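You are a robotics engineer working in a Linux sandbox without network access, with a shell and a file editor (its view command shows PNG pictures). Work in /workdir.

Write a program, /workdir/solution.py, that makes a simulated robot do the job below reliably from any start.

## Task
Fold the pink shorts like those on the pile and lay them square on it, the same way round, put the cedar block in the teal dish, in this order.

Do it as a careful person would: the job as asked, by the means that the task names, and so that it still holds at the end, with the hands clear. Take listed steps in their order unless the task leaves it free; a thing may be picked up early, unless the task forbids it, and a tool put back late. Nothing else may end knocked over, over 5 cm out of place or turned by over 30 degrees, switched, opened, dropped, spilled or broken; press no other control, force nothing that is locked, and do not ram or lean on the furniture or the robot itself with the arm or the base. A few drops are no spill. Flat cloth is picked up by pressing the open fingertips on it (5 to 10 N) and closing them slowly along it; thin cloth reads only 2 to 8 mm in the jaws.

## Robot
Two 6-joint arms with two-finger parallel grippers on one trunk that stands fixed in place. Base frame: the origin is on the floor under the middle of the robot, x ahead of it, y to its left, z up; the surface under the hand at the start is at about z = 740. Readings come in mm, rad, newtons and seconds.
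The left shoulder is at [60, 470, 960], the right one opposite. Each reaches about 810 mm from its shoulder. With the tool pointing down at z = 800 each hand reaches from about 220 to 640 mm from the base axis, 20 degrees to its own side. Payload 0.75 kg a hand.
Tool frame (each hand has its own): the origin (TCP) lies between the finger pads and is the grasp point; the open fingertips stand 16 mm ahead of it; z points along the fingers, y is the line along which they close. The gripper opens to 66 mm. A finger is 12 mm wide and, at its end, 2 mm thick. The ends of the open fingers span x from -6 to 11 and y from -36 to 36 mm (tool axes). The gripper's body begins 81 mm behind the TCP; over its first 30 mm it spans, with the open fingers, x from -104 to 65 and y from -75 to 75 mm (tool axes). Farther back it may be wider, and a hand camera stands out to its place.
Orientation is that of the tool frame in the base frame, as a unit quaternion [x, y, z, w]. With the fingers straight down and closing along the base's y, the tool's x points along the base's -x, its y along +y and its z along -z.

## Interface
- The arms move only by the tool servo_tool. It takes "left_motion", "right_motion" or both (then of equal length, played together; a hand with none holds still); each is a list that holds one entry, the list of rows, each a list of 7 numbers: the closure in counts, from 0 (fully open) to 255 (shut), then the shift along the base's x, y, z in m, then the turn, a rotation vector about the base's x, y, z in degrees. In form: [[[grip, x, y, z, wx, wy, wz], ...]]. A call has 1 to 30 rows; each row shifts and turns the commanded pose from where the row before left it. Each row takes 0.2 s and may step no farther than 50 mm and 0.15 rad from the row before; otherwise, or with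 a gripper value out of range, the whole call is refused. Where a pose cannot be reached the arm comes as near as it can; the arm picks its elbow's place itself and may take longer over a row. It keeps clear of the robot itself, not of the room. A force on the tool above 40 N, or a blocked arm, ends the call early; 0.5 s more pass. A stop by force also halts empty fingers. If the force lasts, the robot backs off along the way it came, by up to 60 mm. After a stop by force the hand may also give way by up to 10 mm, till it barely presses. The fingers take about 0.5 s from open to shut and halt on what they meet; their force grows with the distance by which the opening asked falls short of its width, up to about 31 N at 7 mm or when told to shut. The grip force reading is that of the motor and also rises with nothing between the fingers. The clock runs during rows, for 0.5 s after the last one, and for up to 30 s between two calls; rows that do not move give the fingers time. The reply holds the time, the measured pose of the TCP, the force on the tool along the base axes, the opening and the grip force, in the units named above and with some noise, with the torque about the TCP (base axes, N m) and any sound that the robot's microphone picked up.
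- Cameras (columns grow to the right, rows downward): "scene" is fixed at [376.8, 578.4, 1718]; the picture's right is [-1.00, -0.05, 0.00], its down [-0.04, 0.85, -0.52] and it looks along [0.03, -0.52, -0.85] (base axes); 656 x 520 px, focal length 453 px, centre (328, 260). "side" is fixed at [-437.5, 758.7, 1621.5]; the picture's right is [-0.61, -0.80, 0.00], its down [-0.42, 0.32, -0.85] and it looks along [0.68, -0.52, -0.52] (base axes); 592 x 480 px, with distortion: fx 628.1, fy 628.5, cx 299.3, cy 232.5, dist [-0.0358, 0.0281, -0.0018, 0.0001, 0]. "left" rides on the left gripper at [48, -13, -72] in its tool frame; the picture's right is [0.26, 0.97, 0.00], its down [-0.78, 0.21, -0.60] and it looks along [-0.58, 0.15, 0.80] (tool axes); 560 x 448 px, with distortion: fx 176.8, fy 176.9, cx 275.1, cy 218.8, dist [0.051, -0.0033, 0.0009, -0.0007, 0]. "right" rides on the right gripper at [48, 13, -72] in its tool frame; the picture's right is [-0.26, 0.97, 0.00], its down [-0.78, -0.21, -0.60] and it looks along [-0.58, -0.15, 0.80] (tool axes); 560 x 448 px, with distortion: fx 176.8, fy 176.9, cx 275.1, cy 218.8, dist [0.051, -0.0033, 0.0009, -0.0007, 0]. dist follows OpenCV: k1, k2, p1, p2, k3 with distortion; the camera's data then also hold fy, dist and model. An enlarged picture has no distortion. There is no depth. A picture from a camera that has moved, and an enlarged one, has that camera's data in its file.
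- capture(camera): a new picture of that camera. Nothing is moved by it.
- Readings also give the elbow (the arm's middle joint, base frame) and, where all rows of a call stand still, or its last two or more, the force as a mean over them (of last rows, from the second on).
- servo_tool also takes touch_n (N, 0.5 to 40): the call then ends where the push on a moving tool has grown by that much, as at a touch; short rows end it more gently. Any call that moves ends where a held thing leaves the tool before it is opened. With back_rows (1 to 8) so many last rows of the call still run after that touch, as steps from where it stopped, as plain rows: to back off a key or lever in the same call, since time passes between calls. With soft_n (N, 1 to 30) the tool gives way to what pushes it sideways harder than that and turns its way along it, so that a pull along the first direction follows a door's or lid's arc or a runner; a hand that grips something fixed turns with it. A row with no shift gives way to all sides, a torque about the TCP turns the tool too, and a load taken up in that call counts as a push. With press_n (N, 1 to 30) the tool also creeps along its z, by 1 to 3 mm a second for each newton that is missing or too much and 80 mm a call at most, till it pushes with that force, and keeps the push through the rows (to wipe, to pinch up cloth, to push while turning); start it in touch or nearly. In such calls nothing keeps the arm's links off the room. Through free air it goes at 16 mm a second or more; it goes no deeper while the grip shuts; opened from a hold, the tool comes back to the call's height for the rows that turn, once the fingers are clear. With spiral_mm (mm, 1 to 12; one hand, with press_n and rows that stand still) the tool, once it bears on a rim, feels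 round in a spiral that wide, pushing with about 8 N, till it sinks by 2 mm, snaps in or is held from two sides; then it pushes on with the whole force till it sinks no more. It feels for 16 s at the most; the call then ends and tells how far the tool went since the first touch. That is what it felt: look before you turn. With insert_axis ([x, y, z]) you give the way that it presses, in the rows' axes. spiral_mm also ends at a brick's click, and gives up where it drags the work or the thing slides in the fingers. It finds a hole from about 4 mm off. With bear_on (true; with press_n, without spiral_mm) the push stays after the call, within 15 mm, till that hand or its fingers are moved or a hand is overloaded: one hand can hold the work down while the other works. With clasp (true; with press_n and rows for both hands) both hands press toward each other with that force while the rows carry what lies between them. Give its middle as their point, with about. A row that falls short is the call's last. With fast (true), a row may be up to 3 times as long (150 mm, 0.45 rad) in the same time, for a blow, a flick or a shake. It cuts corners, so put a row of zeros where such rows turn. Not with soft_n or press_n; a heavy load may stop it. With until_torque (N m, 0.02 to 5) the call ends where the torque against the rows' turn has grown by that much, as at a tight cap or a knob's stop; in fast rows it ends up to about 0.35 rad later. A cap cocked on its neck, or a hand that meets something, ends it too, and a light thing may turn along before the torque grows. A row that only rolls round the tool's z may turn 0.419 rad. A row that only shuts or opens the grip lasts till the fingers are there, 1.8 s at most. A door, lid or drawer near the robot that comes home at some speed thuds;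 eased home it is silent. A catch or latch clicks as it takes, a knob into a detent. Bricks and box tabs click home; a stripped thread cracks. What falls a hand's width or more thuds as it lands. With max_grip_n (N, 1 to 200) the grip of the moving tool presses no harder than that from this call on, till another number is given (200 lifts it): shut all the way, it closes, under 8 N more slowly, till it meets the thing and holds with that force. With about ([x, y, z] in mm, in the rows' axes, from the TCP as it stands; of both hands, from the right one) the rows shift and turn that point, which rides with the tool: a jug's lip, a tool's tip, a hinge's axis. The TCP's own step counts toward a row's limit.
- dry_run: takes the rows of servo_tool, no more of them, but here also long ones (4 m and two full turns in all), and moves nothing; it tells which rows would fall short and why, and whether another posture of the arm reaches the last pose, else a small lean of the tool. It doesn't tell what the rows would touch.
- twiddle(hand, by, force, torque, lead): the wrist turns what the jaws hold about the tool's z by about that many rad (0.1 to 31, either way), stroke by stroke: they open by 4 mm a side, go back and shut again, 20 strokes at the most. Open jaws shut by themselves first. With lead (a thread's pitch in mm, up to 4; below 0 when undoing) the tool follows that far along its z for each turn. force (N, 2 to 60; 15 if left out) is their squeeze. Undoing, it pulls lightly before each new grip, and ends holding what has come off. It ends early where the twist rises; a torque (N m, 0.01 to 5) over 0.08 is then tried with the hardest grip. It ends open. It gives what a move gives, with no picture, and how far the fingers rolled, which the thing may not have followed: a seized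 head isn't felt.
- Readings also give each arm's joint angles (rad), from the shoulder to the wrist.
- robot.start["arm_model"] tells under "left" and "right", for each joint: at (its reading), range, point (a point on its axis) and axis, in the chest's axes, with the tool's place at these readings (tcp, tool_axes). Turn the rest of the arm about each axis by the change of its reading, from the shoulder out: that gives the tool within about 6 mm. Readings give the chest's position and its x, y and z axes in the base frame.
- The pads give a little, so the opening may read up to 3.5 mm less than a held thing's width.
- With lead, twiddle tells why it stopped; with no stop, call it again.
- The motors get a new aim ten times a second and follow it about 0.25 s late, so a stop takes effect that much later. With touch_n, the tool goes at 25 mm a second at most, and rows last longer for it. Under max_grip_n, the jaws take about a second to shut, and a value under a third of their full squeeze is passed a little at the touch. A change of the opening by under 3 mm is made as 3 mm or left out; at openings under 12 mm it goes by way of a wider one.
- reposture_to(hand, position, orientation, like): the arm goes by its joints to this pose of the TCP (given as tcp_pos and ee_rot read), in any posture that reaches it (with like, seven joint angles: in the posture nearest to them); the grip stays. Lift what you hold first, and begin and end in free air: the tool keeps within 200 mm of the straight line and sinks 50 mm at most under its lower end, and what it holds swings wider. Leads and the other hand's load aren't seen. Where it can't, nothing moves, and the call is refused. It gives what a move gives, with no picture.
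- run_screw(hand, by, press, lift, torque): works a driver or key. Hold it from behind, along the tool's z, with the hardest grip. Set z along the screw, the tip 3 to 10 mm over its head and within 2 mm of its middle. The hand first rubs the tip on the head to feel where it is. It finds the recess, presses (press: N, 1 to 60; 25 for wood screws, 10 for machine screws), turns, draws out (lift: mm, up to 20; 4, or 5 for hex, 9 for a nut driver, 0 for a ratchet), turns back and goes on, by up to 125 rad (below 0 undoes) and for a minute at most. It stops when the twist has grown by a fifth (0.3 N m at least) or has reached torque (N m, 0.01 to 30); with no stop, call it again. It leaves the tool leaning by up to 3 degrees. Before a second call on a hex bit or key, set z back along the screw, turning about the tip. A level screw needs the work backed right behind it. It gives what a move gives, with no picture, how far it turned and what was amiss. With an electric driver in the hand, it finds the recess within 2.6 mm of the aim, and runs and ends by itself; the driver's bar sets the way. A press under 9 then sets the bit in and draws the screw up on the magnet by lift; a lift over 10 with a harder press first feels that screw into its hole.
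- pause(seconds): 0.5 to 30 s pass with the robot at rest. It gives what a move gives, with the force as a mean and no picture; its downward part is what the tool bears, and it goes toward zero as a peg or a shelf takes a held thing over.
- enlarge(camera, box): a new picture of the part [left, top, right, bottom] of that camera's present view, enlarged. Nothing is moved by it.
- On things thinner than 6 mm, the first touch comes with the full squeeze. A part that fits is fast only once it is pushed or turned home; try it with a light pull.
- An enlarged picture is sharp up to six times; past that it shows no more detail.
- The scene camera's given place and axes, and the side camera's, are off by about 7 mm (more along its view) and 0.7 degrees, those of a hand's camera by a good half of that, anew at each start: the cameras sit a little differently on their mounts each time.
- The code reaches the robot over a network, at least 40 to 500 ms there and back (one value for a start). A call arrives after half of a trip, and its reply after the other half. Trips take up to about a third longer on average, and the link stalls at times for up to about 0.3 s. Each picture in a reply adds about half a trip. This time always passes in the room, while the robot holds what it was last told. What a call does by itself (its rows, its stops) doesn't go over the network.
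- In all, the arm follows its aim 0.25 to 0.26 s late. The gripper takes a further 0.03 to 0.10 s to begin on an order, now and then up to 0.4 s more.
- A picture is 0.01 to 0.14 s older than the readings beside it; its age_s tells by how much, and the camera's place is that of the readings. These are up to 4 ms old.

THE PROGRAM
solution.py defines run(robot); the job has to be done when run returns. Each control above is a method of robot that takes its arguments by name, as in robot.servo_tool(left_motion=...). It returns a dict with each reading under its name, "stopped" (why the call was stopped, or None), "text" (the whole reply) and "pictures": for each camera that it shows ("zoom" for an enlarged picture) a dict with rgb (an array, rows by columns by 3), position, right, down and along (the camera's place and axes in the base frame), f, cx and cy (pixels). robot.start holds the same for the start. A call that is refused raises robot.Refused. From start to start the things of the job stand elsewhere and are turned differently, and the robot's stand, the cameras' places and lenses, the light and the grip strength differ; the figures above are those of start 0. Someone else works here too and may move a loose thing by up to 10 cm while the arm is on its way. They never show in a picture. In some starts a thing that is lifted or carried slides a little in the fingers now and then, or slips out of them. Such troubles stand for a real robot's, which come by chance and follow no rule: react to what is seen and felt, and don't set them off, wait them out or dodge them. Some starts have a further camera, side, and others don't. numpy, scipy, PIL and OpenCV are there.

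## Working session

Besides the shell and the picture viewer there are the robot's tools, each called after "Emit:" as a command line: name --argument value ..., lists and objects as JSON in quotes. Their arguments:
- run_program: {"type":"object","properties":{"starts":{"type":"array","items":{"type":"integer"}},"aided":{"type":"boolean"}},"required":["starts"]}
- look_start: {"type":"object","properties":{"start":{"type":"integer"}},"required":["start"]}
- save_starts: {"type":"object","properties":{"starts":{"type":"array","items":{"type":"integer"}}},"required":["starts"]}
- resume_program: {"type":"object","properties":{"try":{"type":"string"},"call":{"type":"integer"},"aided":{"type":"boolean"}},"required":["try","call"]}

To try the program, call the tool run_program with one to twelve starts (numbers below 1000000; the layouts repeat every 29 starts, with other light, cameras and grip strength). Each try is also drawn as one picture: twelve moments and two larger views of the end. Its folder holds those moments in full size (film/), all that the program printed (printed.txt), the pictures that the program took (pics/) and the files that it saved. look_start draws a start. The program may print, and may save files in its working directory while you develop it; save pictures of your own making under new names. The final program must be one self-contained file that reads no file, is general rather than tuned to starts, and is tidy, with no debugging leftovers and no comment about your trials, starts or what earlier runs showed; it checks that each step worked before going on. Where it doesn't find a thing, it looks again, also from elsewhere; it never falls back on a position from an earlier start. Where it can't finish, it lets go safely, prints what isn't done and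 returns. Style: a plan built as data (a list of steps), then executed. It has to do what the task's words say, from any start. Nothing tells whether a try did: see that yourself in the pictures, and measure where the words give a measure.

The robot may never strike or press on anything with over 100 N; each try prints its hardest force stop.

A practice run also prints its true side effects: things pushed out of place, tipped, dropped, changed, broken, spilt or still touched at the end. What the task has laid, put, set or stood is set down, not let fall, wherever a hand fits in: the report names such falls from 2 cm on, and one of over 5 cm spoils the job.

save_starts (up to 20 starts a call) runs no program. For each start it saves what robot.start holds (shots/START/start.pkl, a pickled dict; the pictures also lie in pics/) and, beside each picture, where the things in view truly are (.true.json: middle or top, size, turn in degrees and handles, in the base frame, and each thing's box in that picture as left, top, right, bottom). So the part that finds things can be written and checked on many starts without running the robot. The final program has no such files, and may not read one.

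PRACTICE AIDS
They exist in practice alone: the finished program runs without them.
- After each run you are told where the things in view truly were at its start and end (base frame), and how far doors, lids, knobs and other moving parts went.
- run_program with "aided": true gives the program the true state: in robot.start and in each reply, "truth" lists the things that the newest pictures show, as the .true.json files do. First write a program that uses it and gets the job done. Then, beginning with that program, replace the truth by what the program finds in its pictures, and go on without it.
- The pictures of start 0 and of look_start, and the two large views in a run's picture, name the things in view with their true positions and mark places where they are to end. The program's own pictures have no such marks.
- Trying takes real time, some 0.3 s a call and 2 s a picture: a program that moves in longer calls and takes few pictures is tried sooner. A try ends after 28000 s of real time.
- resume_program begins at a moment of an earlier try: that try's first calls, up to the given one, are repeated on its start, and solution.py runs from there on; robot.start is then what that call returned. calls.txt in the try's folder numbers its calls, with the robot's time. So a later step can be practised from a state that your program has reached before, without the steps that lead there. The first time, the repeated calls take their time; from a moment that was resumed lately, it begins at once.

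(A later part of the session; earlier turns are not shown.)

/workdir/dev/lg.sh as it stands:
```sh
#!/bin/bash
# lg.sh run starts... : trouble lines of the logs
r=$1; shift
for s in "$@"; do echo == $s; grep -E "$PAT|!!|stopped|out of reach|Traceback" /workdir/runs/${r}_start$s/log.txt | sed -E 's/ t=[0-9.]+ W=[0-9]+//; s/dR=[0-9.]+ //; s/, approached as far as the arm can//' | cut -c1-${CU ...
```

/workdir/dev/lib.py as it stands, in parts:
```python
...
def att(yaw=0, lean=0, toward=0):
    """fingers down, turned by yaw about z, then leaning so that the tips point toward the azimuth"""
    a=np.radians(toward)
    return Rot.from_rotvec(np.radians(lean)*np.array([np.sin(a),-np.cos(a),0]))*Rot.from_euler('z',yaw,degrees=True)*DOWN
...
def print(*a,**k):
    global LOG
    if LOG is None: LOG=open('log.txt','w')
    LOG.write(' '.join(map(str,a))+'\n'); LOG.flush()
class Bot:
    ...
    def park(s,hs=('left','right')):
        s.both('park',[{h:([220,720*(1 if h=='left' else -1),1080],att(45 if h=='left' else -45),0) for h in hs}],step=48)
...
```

Emit:
run_program --starts '[33,3,7,28,8,37,10,19]' --aided true

```text
start 33: the program ran to its end; ended at 70 s after 45 calls; force stops 0; side effects: none; picture: runs/008_start33/film.png
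truly, at the start (base frame, mm): pink shorts middle [476.0, 90.0, 743.0], its own corners (two of the hem, then the upper outer ends) [[238.0, -227.0, 746.0], [238.0, 407.0, 746.0], [718.0, 289.0, 746.0], [717.0, -105.0, 750.0]], the middle of its top edge [718.0, 90.0, 743.0], 100% lying open; cedar block middle [651.0, -271.0, 751.0], turned -57.0 degrees; teal dish top [627.0, 440.0, 744.0], turned -99.0 degrees; folded blue shorts middle [407.0, -418.0, 764.0], turned -89.0 degrees; folded yellow shorts middle [414.0, -424.0, 748.0], turned -91.0 degrees; teal dish middle [627.0, 440.0, 751.0], turned -99.0 degrees
truly, at the end (base frame, mm): pink shorts middle [486.0, -223.0, 768.0], its own corners (two of the hem, then the upper outer ends) [[346.0, -398.0, 774.0], [406.0, 116.0, 745.0], [696.0, -157.0, 768.0], [508.0, -470.0, 782.0]], the middle of its top edge [608.0, -313.0, 742.0], 57% lying open; cedar block middle [664.0, -274.0, 751.0], turned -46.0 degrees; teal dish top [627.0, 440.0, 744.0], turned -99.0 degrees; folded blue shorts middle [407.0, -419.0, 764.0], turned -89.0 degrees; folded yellow shorts middle [414.0, -424.0, 748.0], turned -91.0 degrees; teal dish middle [627.0, 440.0, 751.0], turned -99.0 degrees

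start 3: the program ran to its end; ended at 94 s after 45 calls; force stops 0; side effects: fs pile on the floor; fs pile on the floor; picture: runs/008_start3/film.png
truly, at the start (base frame, mm): pink shorts middle [426.0, 90.0, 743.0], its own corners (two of the hem, then the upper outer ends) [[188.0, -227.0, 746.0], [188.0, 407.0, 746.0], [668.0, 289.0, 746.0], [667.0, -105.0, 750.0]], the middle of its top edge [668.0, 90.0, 743.0], 100% lying open; cedar block middle [638.0, -433.0, 751.0], turned -116.0 degrees; teal dish top [612.0, 424.0, 744.0], turned -82.0 degrees; folded blue shorts middle [359.0, -423.0, 764.0], turned -89.0 degrees; folded yellow shorts middle [365.0, -428.0, 748.0], turned -92.0 degrees; teal dish middle [612.0, 424.0, 751.0], turned -82.0 degrees
truly, at the end (base frame, mm): pink shorts middle [424.0, -490.0, 736.0], its own corners (two of the hem, then the upper outer ends) [[408.0, -635.0, 503.0], [316.0, -408.0, 741.0], [429.0, -409.0, 741.0], [526.0, -423.0, 741.0]], the middle of its top edge [578.0, -344.0, 762.0], 30% lying open; cedar block middle [638.0, -433.0, 751.0], turned -116.0 degrees; teal dish top [612.0, 424.0, 744.0], turned -82.0 degrees; teal dish middle [612.0, 424.0, 751.0], turned -82.0 degrees

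start 7: the program ran to its end; ended at 82 s after 45 calls; force stops 0; side effects: none; picture: runs/008_start7/film.png
truly, at the start (base frame, mm): pink shorts middle [476.0, 40.0, 743.0], its own corners (two of the hem, then the upper outer ends) [[238.0, -277.0, 746.0], [238.0, 357.0, 746.0], [718.0, 239.0, 746.0], [717.0, -155.0, 750.0]], the middle of its top edge [718.0, 40.0, 743.0], 100% lying open; cedar block middle [646.0, -395.0, 751.0], turned -134.0 degrees; teal dish top [451.0, 439.0, 744.0], turned -82.0 degrees; teal dish middle [451.0, 439.0, 751.0], turned -82.0 degrees; folded blue shorts middle [367.0, -443.0, 764.0], turned -84.0 degrees; folded yellow shorts middle [373.0, -448.0, 748.0], turned -87.0 degrees
truly, at the end (base frame, mm): pink shorts middle [419.0, -409.0, 782.0], its own corners (two of the hem, then the upper outer ends) [[436.0, -484.0, 774.0], [339.0, -293.0, 770.0], [359.0, -280.0, 766.0], [645.0, -368.0, 753.0]], the middle of its top edge [503.0, -261.0, 751.0], 39% lying open; cedar block middle [646.0, -395.0, 751.0], turned -134.0 degrees; teal dish top [451.0, 439.0, 744.0], turned -82.0 degrees; teal dish middle [451.0, 439.0, 751.0], turned -82.0 degrees; folded blue shorts middle [362.0, -469.0, 764.0], turned -85.0 degrees; folded yellow shorts middle [373.0, -449.0, 748.0], turned -87.0 degrees

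start 28: the program ran to its end; ended at 79 s after 45 calls; force stops 0; side effects: none; picture: runs/008_start28/film.png
truly, at the start (base frame, mm): pink shorts middle [426.0, 40.0, 743.0], its own corners (two of the hem, then the upper outer ends) [[188.0, -277.0, 746.0], [188.0, 357.0, 746.0], [668.0, 239.0, 746.0], [667.0, -155.0, 750.0]], the middle of its top edge [668.0, 40.0, 743.0], 100% lying open; cedar block middle [655.0, -400.0, 751.0], turned 0.0 degrees; teal dish top [550.0, 409.0, 744.0], turned -112.0 degrees; folded blue shorts middle [406.0, -473.0, 764.0], turned -90.0 degrees; teal dish middle [550.0, 409.0, 751.0], turned -112.0 degrees
truly, at the end (base frame, mm): pink shorts middle [430.0, -337.0, 777.0], its own corners (two of the hem, then the upper outer ends) [[463.0, -412.0, 773.0], [328.0, -239.0, 741.0], [547.0, -258.0, 748.0], [537.0, -338.0, 786.0]], the middle of its top edge [554.0, -282.0, 759.0], 35% lying open; cedar block middle [655.0, -400.0, 751.0], turned 0.0 degrees; teal dish top [550.0, 409.0, 744.0], turned -112.0 degrees; folded blue shorts middle [406.0, -473.0, 764.0], turned -90.0 degrees; folded yellow shorts middle [412.0, -479.0, 748.0], turned -93.0 degrees; teal dish middle [550.0, 409.0, 751.0], turned -112.0 degrees

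start 8: the program ran to its end; ended at 70 s after 45 calls; force stops 0; side effects: none; picture: runs/008_start8/film.png
truly, at the start (base frame, mm): pink shorts middle [426.0, -10.0, 743.0], its own corners (two of the hem, then the upper outer ends) [[188.0, -327.0, 746.0], [188.0, 307.0, 746.0], [668.0, 189.0, 746.0], [667.0, -205.0, 750.0]], the middle of its top edge [668.0, -10.0, 743.0], 100% lying open; cedar block middle [614.0, -477.0, 751.0], turned 45.0 degrees; teal dish top [555.0, 341.0, 744.0], turned -103.0 degrees; teal dish middle [555.0, 341.0, 751.0], turned -103.0 degrees; folded blue shorts middle [333.0, -503.0, 764.0], turned -94.0 degrees
truly, at the end (base frame, mm): pink shorts middle [574.0, -195.0, 761.0], its own corners (two of the hem, then the upper outer ends) [[387.0, -264.0, 742.0], [597.0, 14.0, 743.0], [656.0, -244.0, 752.0], [667.0, -247.0, 764.0]], the middle of its top edge [593.0, -98.0, 745.0], 29% lying open; cedar block middle [614.0, -477.0, 751.0], turned 45.0 degrees; teal dish top [555.0, 341.0, 744.0], turned -103.0 degrees; folded blue shorts middle [333.0, -503.0, 764.0], turned -94.0 degrees; folded yellow shorts middle [339.0, -509.0, 748.0], turned -97.0 degrees; teal dish middle [555.0, 341.0, 751.0], turned -103.0 degrees

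start 37: the program ran to its end; ended at 82 s after 45 calls; force stops 0; side effects: none; picture: runs/008_start37/film.png
truly, at the start (base frame, mm): pink shorts middle [426.0, -10.0, 743.0], its own corners (two of the hem, then the upper outer ends) [[188.0, -327.0, 746.0], [188.0, 307.0, 746.0], [668.0, 189.0, 746.0], [667.0, -205.0, 750.0]], the middle of its top edge [668.0, -10.0, 743.0], 100% lying open; cedar block middle [614.0, -477.0, 751.0], turned 45.0 degrees; teal dish top [555.0, 341.0, 744.0], turned -103.0 degrees; teal dish middle [555.0, 341.0, 751.0], turned -103.0 degrees
truly, at the end (base frame, mm): pink shorts middle [579.0, -195.0, 758.0], its own corners (two of the hem, then the upper outer ends) [[394.0, -275.0, 742.0], [558.0, 25.0, 743.0], [696.0, -261.0, 747.0], [675.0, -237.0, 768.0]], the middle of its top edge [640.0, -79.0, 745.0], 32% lying open; cedar block middle [614.0, -477.0, 751.0], turned 45.0 degrees; teal dish top [555.0, 341.0, 744.0], turned -103.0 degrees; folded blue shorts middle [333.0, -503.0, 764.0], turned -94.0 degrees; folded yellow shorts middle [339.0, -509.0, 748.0], turned -97.0 degrees; teal dish middle [555.0, 341.0, 751.0], turned -103.0 degrees

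start 10: the program ran to its end; ended at 89 s after 46 calls; force stops 1, the hardest at 40 N; side effects: none; picture: runs/008_start10/film.png
truly, at the start (base frame, mm): pink shorts middle [476.0, -60.0, 743.0], its own corners (two of the hem, then the upper outer ends) [[238.0, -377.0, 746.0], [238.0, 257.0, 746.0], [718.0, 139.0, 746.0], [717.0, -255.0, 750.0]], the middle of its top edge [718.0, -60.0, 743.0], 100% lying open; cedar block middle [615.0, -551.0, 751.0], turned 141.0 degrees; teal dish top [531.0, 336.0, 744.0], turned -76.0 degrees; folded blue shorts middle [410.0, -549.0, 764.0], turned -85.0 degrees; folded yellow shorts middle [417.0, -554.0, 748.0], turned -88.0 degrees; teal dish middle [531.0, 336.0, 751.0], turned -76.0 degrees
truly, at the end (base frame, mm): pink shorts middle [491.0, -404.0, 768.0], its own corners (two of the hem, then the upper outer ends) [[349.0, -398.0, 741.0], [488.0, -66.0, 745.0], [686.0, -285.0, 745.0], [541.0, -614.0, 774.0]], the middle of its top edge [644.0, -475.0, 741.0], 55% lying open; cedar block middle [615.0, -551.0, 751.0], turned 141.0 degrees; teal dish top [531.0, 336.0, 744.0], turned -76.0 degrees; folded blue shorts middle [410.0, -549.0, 764.0], turned -85.0 degrees; folded yellow shorts middle [417.0, -554.0, 748.0], turned -88.0 degrees; teal dish middle [531.0, 336.0, 751.0], turned -76.0 degrees

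start 19: the program ran to its end; ended at 76 s after 45 calls; force stops 0; side effects: none; picture: runs/008_start19/film.png
truly, at the start (base frame, mm): pink shorts middle [476.0, -60.0, 743.0], its own corners (two of the hem, then the upper outer ends) [[238.0, -377.0, 746.0], [238.0, 257.0, 746.0], [718.0, 139.0, 746.0], [717.0, -255.0, 750.0]], the middle of its top edge [718.0, -60.0, 743.0], 100% lying open; cedar block middle [721.0, -427.0, 751.0], turned -169.0 degrees; teal dish top [585.0, 321.0, 744.0], turned -84.0 degrees; folded blue shorts middle [391.0, -545.0, 764.0], turned -83.0 degrees; folded yellow shorts middle [398.0, -550.0, 748.0], turned -86.0 degrees; teal dish middle [585.0, 321.0, 751.0], turned -84.0 degrees
truly, at the end (base frame, mm): pink shorts middle [494.0, -342.0, 762.0], its own corners (two of the hem, then the upper outer ends) [[274.0, -394.0, 768.0], [621.0, -20.0, 744.0], [683.0, -273.0, 747.0], [518.0, -611.0, 773.0]], the middle of its top edge [601.0, -450.0, 744.0], 57% lying open; cedar block middle [721.0, -427.0, 751.0], turned -169.0 degrees; teal dish top [585.0, 321.0, 744.0], turned -84.0 degrees; folded blue shorts middle [391.0, -545.0, 764.0], turned -83.0 degrees; folded yellow shorts middle [398.0, -550.0, 748.0], turned -86.0 degrees; teal dish middle [585.0, 321.0, 751.0], turned -84.0 degrees
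```

```bash
cd /workdir; PAT='^(far|shut.*g=(2|3|1[0-9]|[3-9]\.))' CUT=150 N=11 dev/lg.sh 008 33 3 7 28 8 37 10 19; python dev/mv.py scene 7 280 008_start33:1,2,3,4,5,6,8 008_start3:1,2,3,4,5,6,8 008_start7:1,2,3,4,5,6,8 008_start28:1,2,3,4,5,6,8 008_start8:1,2,3,4,5,6,8 008_start37:1,2,3,4,5,6,8 008_start10:1,2,3,4,5,6,8 008_start19:1,2,3,4,5,6,8
```

```text
== 33
join l p=[251, 237, 759] c=[251, 237, 759] F=[9, -4, 10] w=66.0 g=0.1  left hand out of reach: row 6 (row 6: the arm would meet the robot's body; shor
join r p=[254, -87, 758] c=[254, -87, 758] F=[9, 8, 11] w=65.8 g=0.1  left hand out of reach: row 6 (row 6: the arm would meet the robot's body; short
far [637.00090493  77.72429478 742.        ] -5 42 overhang 42.000000000000014
   !! reach press left [636.  78. 751.] -9
press l p=[624, 73, 763] c=[636, 78, 751] F=[-15, 12, 12] w=65.8 g=0.0  right hand out of reach: row 1 (row 1: the arm would meet the robot's body; sh
press r p=[212, 71, 762] c=[212, 71, 762] F=[-2, -7, 6] w=66.0 g=0.1  right hand out of reach: row 1 (row 1: the arm would meet the robot's body; shor
shut r p=[212, 72, 762] c=[212, 71, 762] F=[3, 7, 7] w=0.0 g=22.3  
shut l p=[624, 71, 762] c=[636, 78, 751] F=[1, -3, 7] w=3.9 g=27.8  
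lay l p=[571, 203, 788] c=[584, 214, 766] F=[5, -6, 0] w=3.7 g=27.4  right hand out of reach: row 16 (row 16: the arm would meet the robot's body; sho
lay r p=[211, 27, 797] c=[211, 27, 797] F=[0, -8, 4] w=0.0 g=21.6  right hand out of reach: row 16 (row 16: the arm would meet the robot's body; short
shut l p=[370, 113, 780] c=[384, 120, 751] F=[-4, 4, 5] w=0.0 g=21.8  
== 3
join r p=[243, -75, 758] c=[243, -75, 758] F=[5, 9, 10] w=65.8 g=0.1  left hand out of reach: row 1 (row 1: the arm would meet the robot's body; short
join l p=[244, 254, 759] c=[244, 254, 759] F=[2, 3, 25] w=66.0 g=0.0  left hand out of reach: row 1 (row 1: the arm would meet the robot's body; short
far [626.  90. 742.] 0 39 overhang 42.0
press r p=[221, 83, 762] c=[221, 83, 762] F=[-4, -14, 6] w=66.0 g=0.1  right hand out of reach: row 1 (row 1: the arm would meet the robot's body; sho
press l p=[616, 87, 760] c=[621, 88, 751] F=[-14, 13, 12] w=66.0 g=0.1  right hand out of reach: row 1 (row 1: the arm would meet the robot's body; sh
shut r p=[221, 84, 761] c=[221, 83, 762] F=[3, 7, 5] w=0.0 g=24.2  
shut l p=[618, 88, 759] c=[621, 88, 751] F=[-2, 1, 6] w=3.9 g=32.2  
lay r p=[215, 36, 786] c=[215, 36, 786] F=[-4, -18, 2] w=0.0 g=25.3  right hand out of reach: row 16 (row 16: the arm would meet the robot's body; sho
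lay l p=[576, 208, 766] c=[584, 214, 767] F=[9, -7, -2] w=3.5 g=32.0  right hand out of reach: row 16 (row 16: the arm would meet the robot's body; sh
shut l p=[372, 81, 761] c=[372, 79, 751] F=[-1, 2, 5] w=3.7 g=6.4  
shut r p=[455, -98, 758] c=[453, -107, 748] F=[-7, -6, 12] w=6.2 g=7.7  
== 7
join r p=[251, -122, 760] c=[251, -122, 760] F=[8, 7, 10] w=65.9 g=0.0  left hand out of reach: row 6 (row 6: the arm would meet the robot's body; sho
join l p=[248, 203, 759] c=[248, 203, 759] F=[8, -6, 8] w=65.9 g=0.0  left hand out of reach: row 6 (row 6: the arm would meet the robot's body; short
far [625.00685136  48.17229886 742.        ] -10 45 overhang 49.99999999999995
   !! reach press left [623.  45. 756.] -11
   !! reach press left [623.  45. 751.] -15
press r p=[211, 36, 762] c=[211, 36, 762] F=[-5, -17, 7] w=65.9 g=0.1  right hand out of reach: row 1 (row 1: the arm would meet the robot's body; sho
press l p=[613, 46, 760] c=[623, 45, 751] F=[-14, 14, 10] w=65.9 g=0.1  right hand out of reach: row 1 (row 1: the arm would meet the robot's body; sh
shut r p=[211, 37, 762] c=[211, 36, 762] F=[-5, -14, 8] w=0.0 g=25.8  
shut l p=[616, 48, 760] c=[623, 45, 751] F=[-6, 6, 7] w=4.1 g=11.4  
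lay r p=[215, 34, 783] c=[215, 34, 783] F=[-4, -16, 2] w=0.0 g=25.8  right hand out of reach: row 17 (row 17: the arm would meet the robot's body; sho
lay l p=[572, 215, 773] c=[583, 215, 765] F=[1, -2, 4] w=3.8 g=10.3  right hand out of reach: row 17 (row 17: the arm would meet the robot's body; sho
== 28
join l p=[244, 205, 758] c=[244, 205, 758] F=[3, 0, 18] w=65.9 g=0.0  left hand out of reach: row 1 (row 1: the arm would meet the robot's body; short
join r p=[243, -126, 757] c=[243, -126, 757] F=[2, -1, 16] w=65.9 g=0.0  left hand out of reach: row 1 (row 1: the arm would meet the robot's body; sh
far [618.  40. 742.] -10 45 overhang 50.0
press l p=[606, 37, 761] c=[613, 41, 751] F=[-15, 14, 11] w=65.9 g=0.0  right hand out of reach: row 1 (row 1: the arm would meet the robot's body; sh
press r p=[218, 35, 760] c=[218, 35, 760] F=[-4, -14, 4] w=65.9 g=0.2  right hand out of reach: row 1 (row 1: the arm would meet the robot's body; sho
shut r p=[219, 36, 760] c=[218, 35, 760] F=[-4, -15, 3] w=0.0 g=22.8  
shut l p=[611, 41, 761] c=[613, 41, 751] F=[-4, 5, 8] w=7.8 g=21.1  
lay l p=[580, 212, 774] c=[583, 215, 765] F=[1, -1, 3] w=7.4 g=19.6  right hand out of reach: row 17 (row 17: the arm would meet the robot's body; sho
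lay r p=[218, 52, 773] c=[218, 52, 773] F=[-4, -19, 2] w=0.0 g=23.0  right hand out of reach: row 17 (row 17: the arm would meet the robot's body; sho
sweep l p=[579, 213, 772] c=[579, 213, 772] F=[-2, 2, -1] w=36.3 g=0.0 stopped in row 1 (right hand): the arm was blocked (hand on the robot's body); 
sweep r p=[224, 52, 774] c=[224, 52, 774] F=[4, 14, 0] w=35.9 g=0.0 stopped in row 1 (right hand): the arm was blocked (hand on the robot's body); the
== 8
join l p=[244, 156, 759] c=[244, 156, 759] F=[-2, 7, 17] w=65.9 g=0.1  left hand out of reach: row 1 (row 1: the arm would meet the robot's body; shor
join r p=[244, -176, 758] c=[244, -176, 758] F=[5, 5, 12] w=65.9 g=0.0  left hand out of reach: row 1 (row 1: the arm would meet the robot's body; sho
far [590. -10. 742.] 10 45 overhang 78.0
   !! reach press right [585.  -8. 756.] -9
   !! reach press right [585.  -8. 751.] -13
press l p=[218, -8, 761] c=[218, -8, 761] F=[-3, 9, 4] w=65.9 g=0.1  left hand out of reach: row 1 (row 1: the arm would meet the robot's body; short 
press r p=[579, -9, 760] c=[585, -8, 751] F=[-14, -16, 12] w=65.9 g=0.0  left hand out of reach: row 1 (row 1: the arm would meet the robot's body; sh
shut l p=[218, -10, 760] c=[218, -8, 761] F=[-3, 9, 3] w=0.0 g=20.1  
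shut r p=[581, -11, 758] c=[585, -8, 751] F=[0, -1, 6] w=4.3 g=9.4  
shut l p=[333, -88, 755] c=[324, -87, 751] F=[-6, 9, 6] w=0.0 g=19.2  
shut r p=[287, -290, 760] c=[294, -287, 748] F=[-3, -3, 5] w=0.0 g=19.7  
== 37
join r p=[243, -176, 757] c=[243, -176, 757] F=[-2, -3, 20] w=66.0 g=0.1  left hand out of reach: row 1 (row 1: the arm would meet the robot's body; s
join l p=[243, 156, 759] c=[243, 156, 759] F=[-2, 8, 16] w=66.0 g=0.1  left hand out of reach: row 1 (row 1: the arm would meet the robot's body; shor
far [590. -10. 742.] 10 45 overhang 78.0
   !! reach press right [583.  -6. 756.] -10
   !! reach press right [583.  -6. 751.] -14
press r p=[582, -11, 760] c=[583, -6, 751] F=[-14, -17, 11] w=66.0 g=0.1  left hand out of reach: row 1 (row 1: the arm would meet the robot's body; s
press l p=[218, -8, 762] c=[218, -8, 762] F=[-1, 3, 4] w=66.0 g=0.0  left hand out of reach: row 1 (row 1: the arm would meet the robot's body; short 
shut l p=[217, -8, 760] c=[218, -8, 762] F=[1, -2, 2] w=0.0 g=25.6  
shut r p=[584, -13, 758] c=[583, -6, 751] F=[-5, -8, 8] w=4.6 g=10.7  
shut l p=[377, -68, 755] c=[372, -68, 751] F=[-4, 8, 7] w=0.0 g=23.1  
shut r p=[334, -270, 758] c=[339, -265, 748] F=[-3, -3, 3] w=0.0 g=23.8  
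== 10
join l p=[251, 104, 760] c=[217, 54, 749] F=[9, -6, 9] w=66.0 g=0.0  right hand out of reach: row 5 (row 5: the arm would meet the robot's body; short
join r p=[252, -222, 758] c=[252, -222, 758] F=[7, 4, 11] w=66.0 g=0.0  right hand out of reach: row 5 (row 5: the arm would meet the robot's body; sh
far [631.00010324 -59.09312616 742.        ] 10 42 overhang 41.99999999999995
   !! reach press right [631. -57. 756.] -11
   !! reach press right [631. -57. 751.] -15
press l p=[230, -49, 764] c=[230, -49, 764] F=[-4, 17, 8] w=66.0 g=0.1  left hand out of reach: row 3 (row 3: the arm would meet the robot's body; sho
press r p=[620, -55, 761] c=[631, -57, 751] F=[-12, -10, 14] w=65.7 g=0.1  left hand out of reach: row 3 (row 3: the arm would meet the robot's body; 
shut l p=[230, -50, 765] c=[230, -49, 764] F=[-2, 11, 7] w=0.0 g=21.7  
shut r p=[617, -49, 760] c=[631, -57, 751] F=[0, 4, 9] w=4.2 g=8.4  
shut l p=[392, -98, 761] c=[392, -98, 761] F=[4, -6, -2] w=40.5 g=0.1 stopped in row 2 (left hand): the force on the tool passed its limit at 40 N (th
shut r p=[369, -291, 758] c=[369, -291, 758] F=[1, 0, 2] w=22.5 g=0.7 stopped in row 2 (left hand): the force on the tool passed its limit at 40 N (th
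== 19
join r p=[251, -222, 760] c=[251, -222, 760] F=[9, 5, 12] w=66.0 g=0.1  left hand out of reach: row 6 (row 6: the arm would meet the robot's body; sho
join l p=[250, 103, 758] c=[250, 103, 758] F=[7, -8, 8] w=66.0 g=0.1  left hand out of reach: row 6 (row 6: the arm would meet the robot's body; short
far [632.00023127 -59.86062024 742.        ] 10 42 overhang 42.00000000000003
   !! reach press right [634. -57. 764.] -10
   !! reach press right [634. -57. 756.] -16
   !! reach press right [634. -57. 751.] -19
press r p=[619, -56, 758] c=[634, -57, 751] F=[-15, -14, 9] w=65.8 g=0.0  left hand out of reach: row 1 (row 1: the arm would meet the robot's body; s
press l p=[213, -53, 759] c=[213, -53, 759] F=[-4, 15, 4] w=66.0 g=0.1  left hand out of reach: row 1 (row 1: the arm would meet the robot's body; sho
shut l p=[214, -55, 758] c=[213, -53, 759] F=[-2, 9, 1] w=0.0 g=23.1  
shut r p=[618, -53, 757] c=[634, -57, 751] F=[4, 5, 6] w=4.0 g=9.0  
lay r p=[598, -96, 766] c=[611, -90, 767] F=[-11, -12, 7] w=3.9 g=8.4  left hand out of reach: row 15 (row 15: the arm would meet the robot's body; sh
```

View /workdir/dev/v.png

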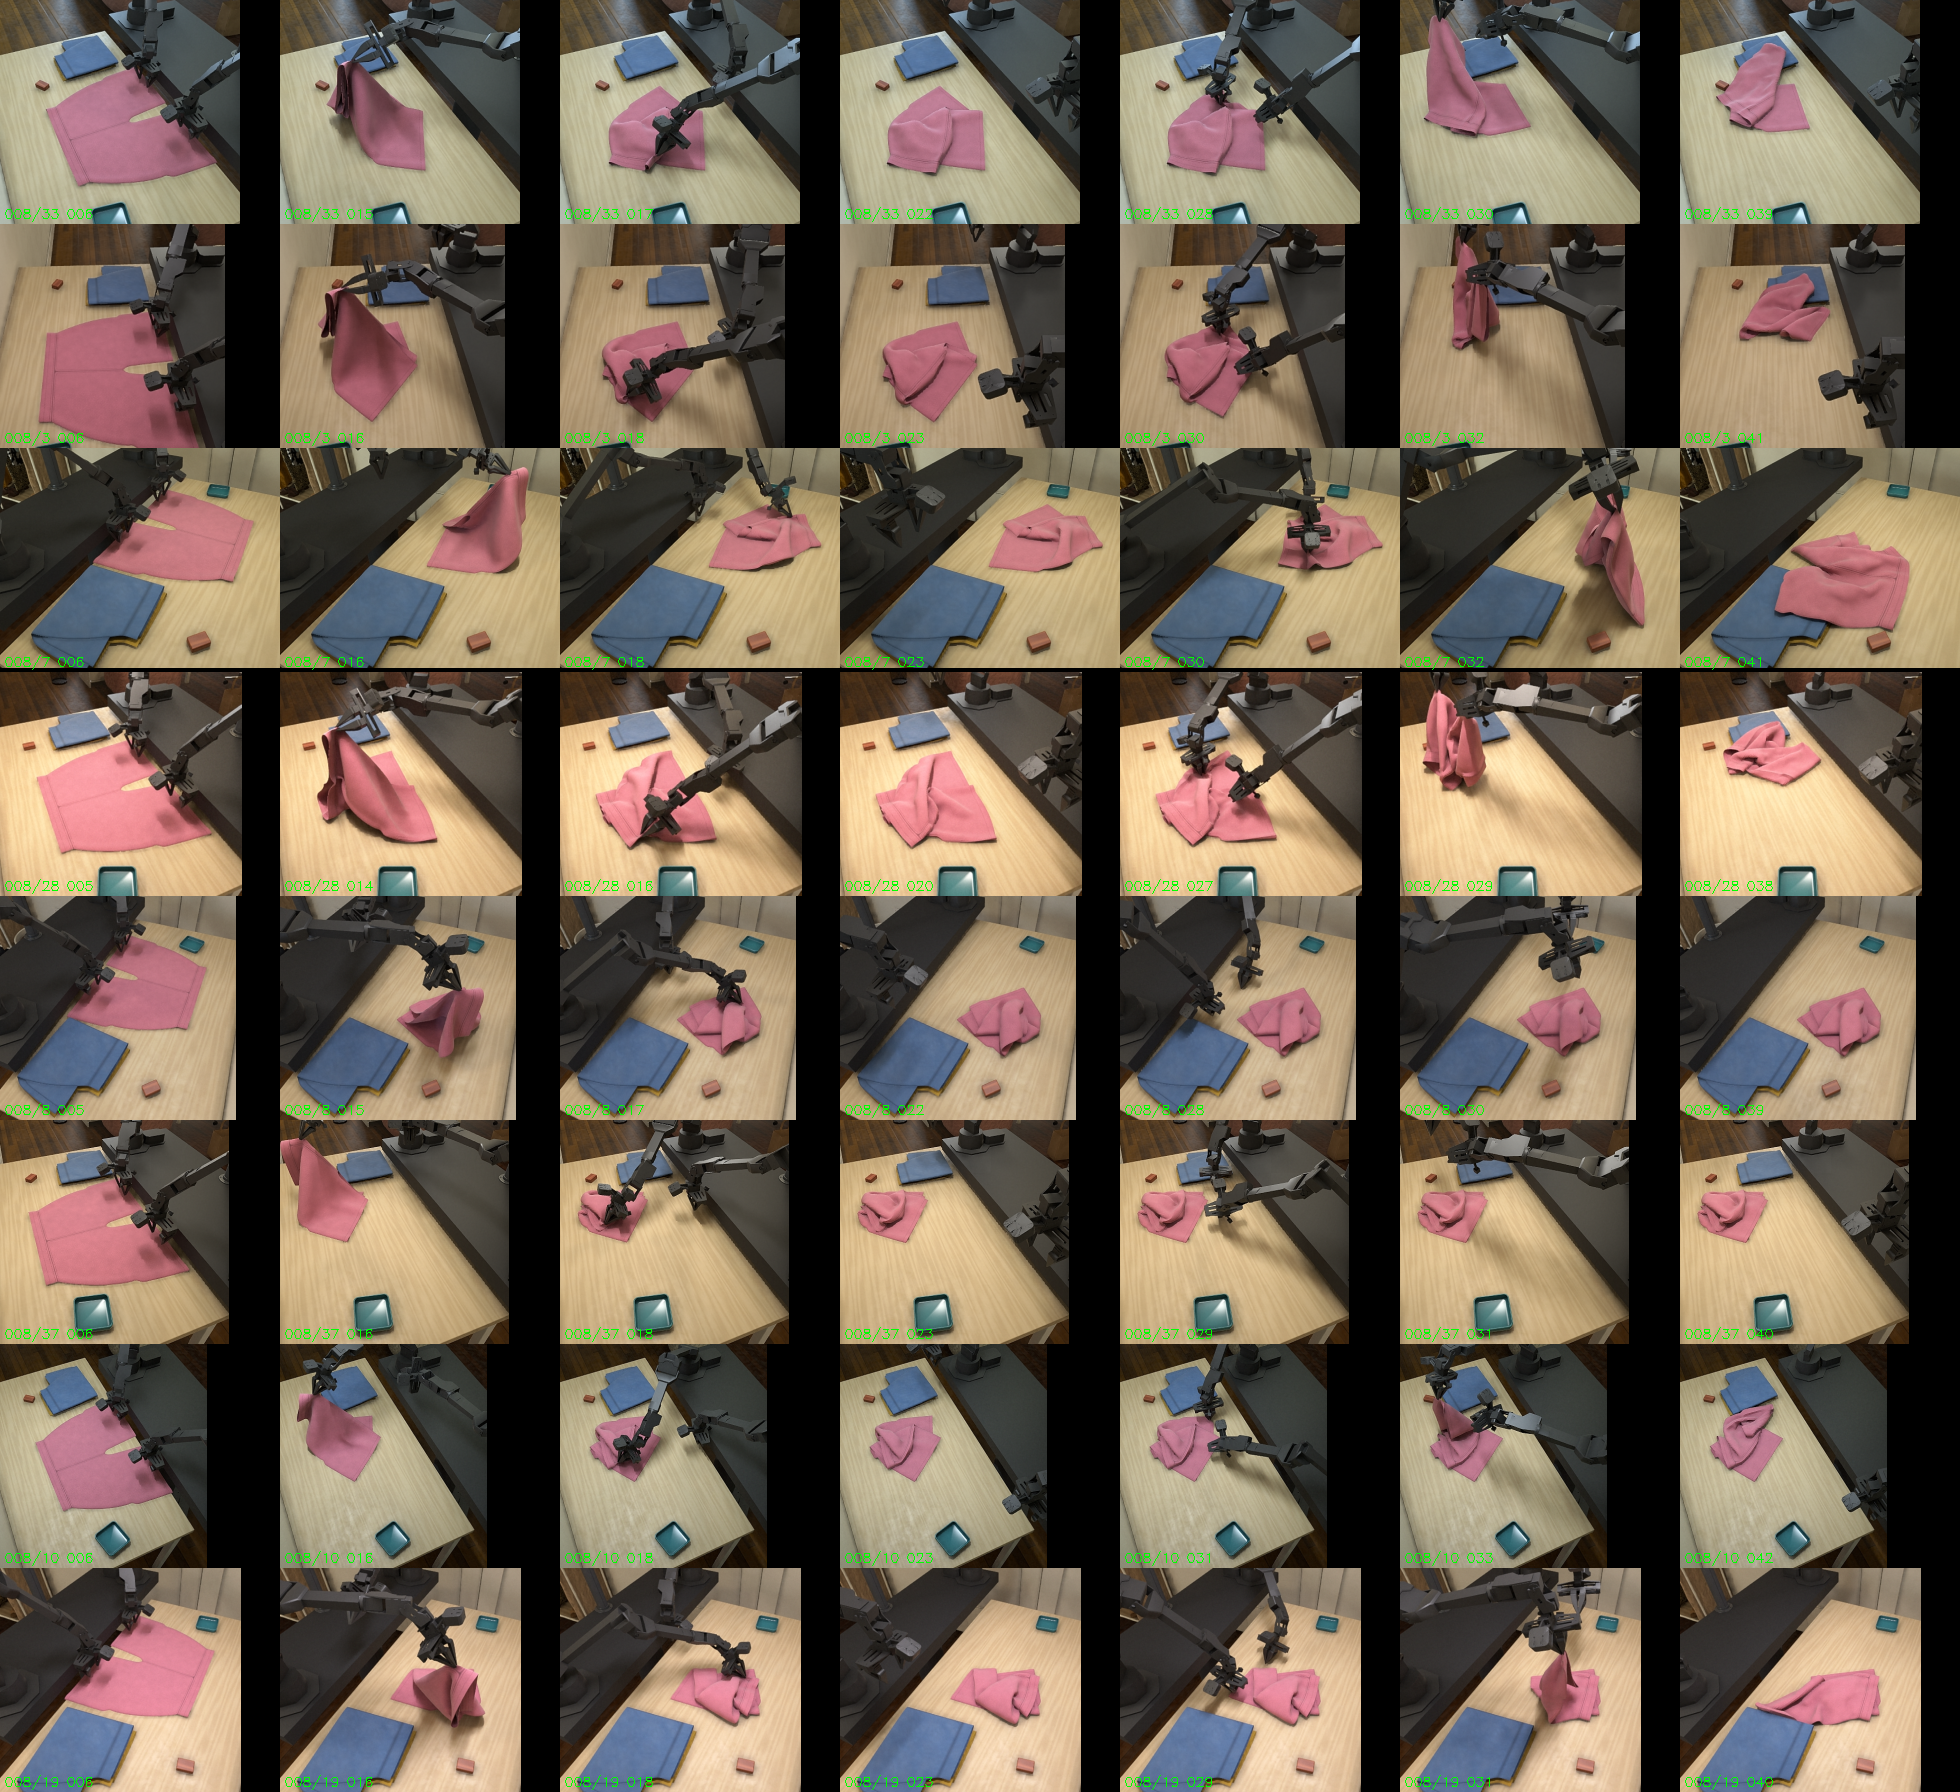

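```bash
cd /workdir; tail -16 runs/008_start3/log.txt | cut -c1-170; tail -14 runs/008_start7/log.txt | cut -c1-170;  python dev/mv.py scene 4 400 008_start3:8,9,10,11 008_start7:8,9,10,11
cp solution.py dev/exp008.py
cat > solution.py <<'EOF'
import sys; sys.path.insert(0,'/workdir/dev')
from lib import *
import json
L,Rr='left','right'
def run(robot):
    b=Bot(robot); b.park(); out=[]
    def ok(h,p,R):
        q,Q=b.cmd[h]; a=np.array([max(p[0],300),p[1],950.]); rows=[]
        for t,T_ in ((a,R),(np.array([max(p[0],300),p[1],p[2]]),R),(np.array(p,float),R)):
            rows.append([0,*((t-q)/1000).tolist(),*np.degrees((T_*Q.inv()).as_rotvec()).tolist()]); q,Q=t,T_
        return 'short' not in robot.dry_run(**{h+'_motion':[rows]})['text']
    for h,y,z in ((L,150,747),(L,150,760),(Rr,-520,778),(Rr,-520,795)):
      for yaw in (0,180,90,-90):
        row=[]
        for lean in (-15,0,10,20,35):
            R=att(yaw+(0 if yaw!=180 else -1),lean,180); lo,hi=150,330
            if not ok(h,[hi,y,z],R): row.append(None); continue
            while hi-lo>3:
                m=(lo+hi)/2
                if ok(h,[m,y,z],R): hi=m
                else: lo=m
            row.append(round(hi))
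        print(h,y,z,yaw,row)
EOF
```

```text
up r t=61.5 W=521 p=[295, -387, 906] c=[299, -390, 908] dR=1.4 F=[1, 0, -7] w=39.6 g=0.0  
up l t=61.5 W=521 p=[244, -100, 863] c=[247, -102, 875] dR=2.4 F=[4, -16, -4] w=40.5 g=0.1  
off r t=65.2 W=526 p=[249, -653, 1001] c=[250, -660, 1000] dR=1.3 F=[-4, 5, -4] w=64.4 g=0.0  
off l t=65.2 W=526 p=[296, 418, 1002] c=[300, 420, 1000] dR=1.5 F=[-1, 1, -5] w=63.7 g=0.1  
   shorts [436, -201, 765] [[355, -397, 773], [361, -88, 741], [457, -149, 741], [555, -164, 741]] [615, -79, 745] 809 0.37 pile [359.0, -423.0, 764.0]
t3 -54.58682392322285
over r t=69.5 W=534 p=[385, -99, 784] c=[389, -98, 783] dR=0.6 F=[-6, -8, 3] w=64.4 g=0.0  
press r t=70.9 W=544 p=[389, -97, 765] c=[393, -97, 763] dR=0.4 F=[-8, -8, 7] w=64.4 g=0.4  
shut r t=78.1 W=609 p=[392, -96, 765] c=[393, -97, 763] dR=0.6 F=[-3, -4, 5] w=7.1 g=14.8  
   shorts [436, -199, 764] [[355, -397, 773], [366, -93, 741], [457, -149, 741], [555, -164, 741]] [614, -78, 746] 809 0.36 pile [359.0, -423.0, 764.0]
drag r t=85.3 W=672 p=[380, -450, 810] c=[384, -460, 810] dR=2.2 F=[10, 4, -4] w=4.6 g=32.0  
   shorts [425, -440, 774] [[374, -622, 773], [361, -442, 761], [419, -361, 741], [520, -334, 741]] [503, -238, 769] 843 0.26 pile [379.0, -642.0, 764.0]
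down r t=87.0 W=689 p=[384, -450, 801] c=[384, -460, 792] dR=1.3 F=[0, 4, 10] w=4.8 g=31.7  
shut r t=89.1 W=706 p=[383, -453, 798] c=[384, -460, 792] dR=1.3 F=[1, 2, 4] w=65.5 g=0.1  
up r t=93.0 W=731 p=[249, -652, 999] c=[250, -660, 1000] dR=1.9 F=[0, 2, -6] w=65.8 g=0.1  heard: thud
   shorts [424, -490, 736] [[408, -635, 503], [316, -408, 741], [429, -409, 741], [526, -423, 741]] [578, -344, 762] 807 0.3 pile [379.0, -642.0, 764.0]
off r t=58.0 W=455 p=[250, -651, 1006] c=[250, -660, 1000] dR=1.8 F=[-5, 6, -5] w=65.9 g=0.1  
off l t=58.0 W=455 p=[300, 418, 1002] c=[300, 420, 1000] dR=0.9 F=[1, 0, -8] w=65.9 g=0.0  
   shorts [462, -215, 761] [[440, -347, 776], [331, -28, 744], [555, -7, 752], [670, -345, 750]] [662, -152, 743] 810 0.56 pile [366.0, -443.0, 764.0]
t3 -64.13364320590549
over r t=61.8 W=463 p=[430, -132, 787] c=[436, -134, 783] dR=1.2 F=[-9, -8, 3] w=65.9 g=0.0  
press r t=63.1 W=474 p=[436, -132, 769] c=[441, -135, 763] dR=1.0 F=[-10, -9, 6] w=65.8 g=0.0  
shut r t=69.6 W=526 p=[440, -132, 769] c=[441, -135, 763] dR=1.2 F=[-6, -6, 5] w=5.2 g=33.0  
   shorts [462, -214, 760] [[440, -347, 776], [331, -26, 744], [554, -8, 753], [670, -345, 749]] [656, -150, 746] 810 0.54 pile [366.0, -443.0, 764.0]
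drag r t=76.2 W=597 p=[396, -466, 814] c=[395, -477, 810] dR=1.4 F=[10, 4, -3] w=5.0 g=32.9  
   shorts [419, -413, 782] [[435, -482, 778], [336, -301, 789], [366, -276, 772], [646, -367, 753]] [496, -275, 763] 838 0.38 pile [362.0, -468.0, 764.0]
down r t=77.3 W=611 p=[400, -467, 808] c=[395, -477, 792] dR=1.8 F=[2, 4, 18] w=5.0 g=33.2  
shut r t=79.2 W=627 p=[398, -472, 802] c=[395, -477, 792] dR=1.6 F=[6, 0, 5] w=65.5 g=0.0  
up r t=81.7 W=638 p=[251, -652, 1002] c=[250, -660, 1000] dR=2.1 F=[0, -1, -6] w=65.9 g=0.1  
   shorts [419, -409, 782] [[436, -484, 774], [339, -293, 770], [359, -280, 766], [645, -368, 753]] [503, -261, 751] 847 0.39 pile [362.0, -469.0, 764.0]
```

Emit:
run_program --starts '[3]' --aided true

```text
start 3: the program ran to its end; ended at 186 s after 501 calls; force stops 0; side effects: none; picture: runs/009_start3/film.png
truly, at the start (base frame, mm): pink shorts middle [426.0, 90.0, 743.0], its own corners (two of the hem, then the upper outer ends) [[188.0, -227.0, 746.0], [188.0, 407.0, 746.0], [668.0, 289.0, 746.0], [667.0, -105.0, 750.0]], the middle of its top edge [668.0, 90.0, 743.0], 100% lying open; cedar block middle [638.0, -433.0, 751.0], turned -116.0 degrees; teal dish top [612.0, 424.0, 744.0], turned -82.0 degrees; folded blue shorts middle [359.0, -423.0, 764.0], turned -89.0 degrees; folded yellow shorts middle [365.0, -428.0, 748.0], turned -92.0 degrees; teal dish middle [612.0, 424.0, 751.0], turned -82.0 degrees
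truly, at the end (base frame, mm): pink shorts middle [426.0, 90.0, 743.0], its own corners (two of the hem, then the upper outer ends) [[188.0, -227.0, 746.0], [188.0, 407.0, 746.0], [668.0, 289.0, 746.0], [667.0, -105.0, 750.0]], the middle of its top edge [668.0, 90.0, 743.0], 100% lying open; cedar block middle [638.0, -433.0, 751.0], turned -116.0 degrees; teal dish top [612.0, 424.0, 744.0], turned -82.0 degrees
```

```bash
cd /workdir; tail -16 runs/009_start3/log.txt
```

```text
left 150 747 0 [260, 240, 220, 187, 181]
left 150 747 180 [None, None, None, None, None]
left 150 747 90 [274, 251, 229, 218, 212]
left 150 747 -90 [274, 248, 223, 215, 209]
left 150 760 0 [257, 203, 195, 187, 187]
left 150 760 180 [None, None, None, None, None]
left 150 760 90 [268, 234, 226, 218, 212]
left 150 760 -90 [268, 234, 226, 218, 215]
right -520 778 0 [254, 234, 218, 198, 192]
right -520 778 180 [308, 265, 240, 206, 192]
right -520 778 90 [265, 243, 229, 218, 215]
right -520 778 -90 [268, 246, 229, 218, 215]
right -520 795 0 [254, 229, 209, 192, 192]
right -520 795 180 [302, 257, 220, 184, 192]
right -520 795 90 [262, 240, 223, 218, 215]
right -520 795 -90 [265, 243, 226, 218, 215]
```

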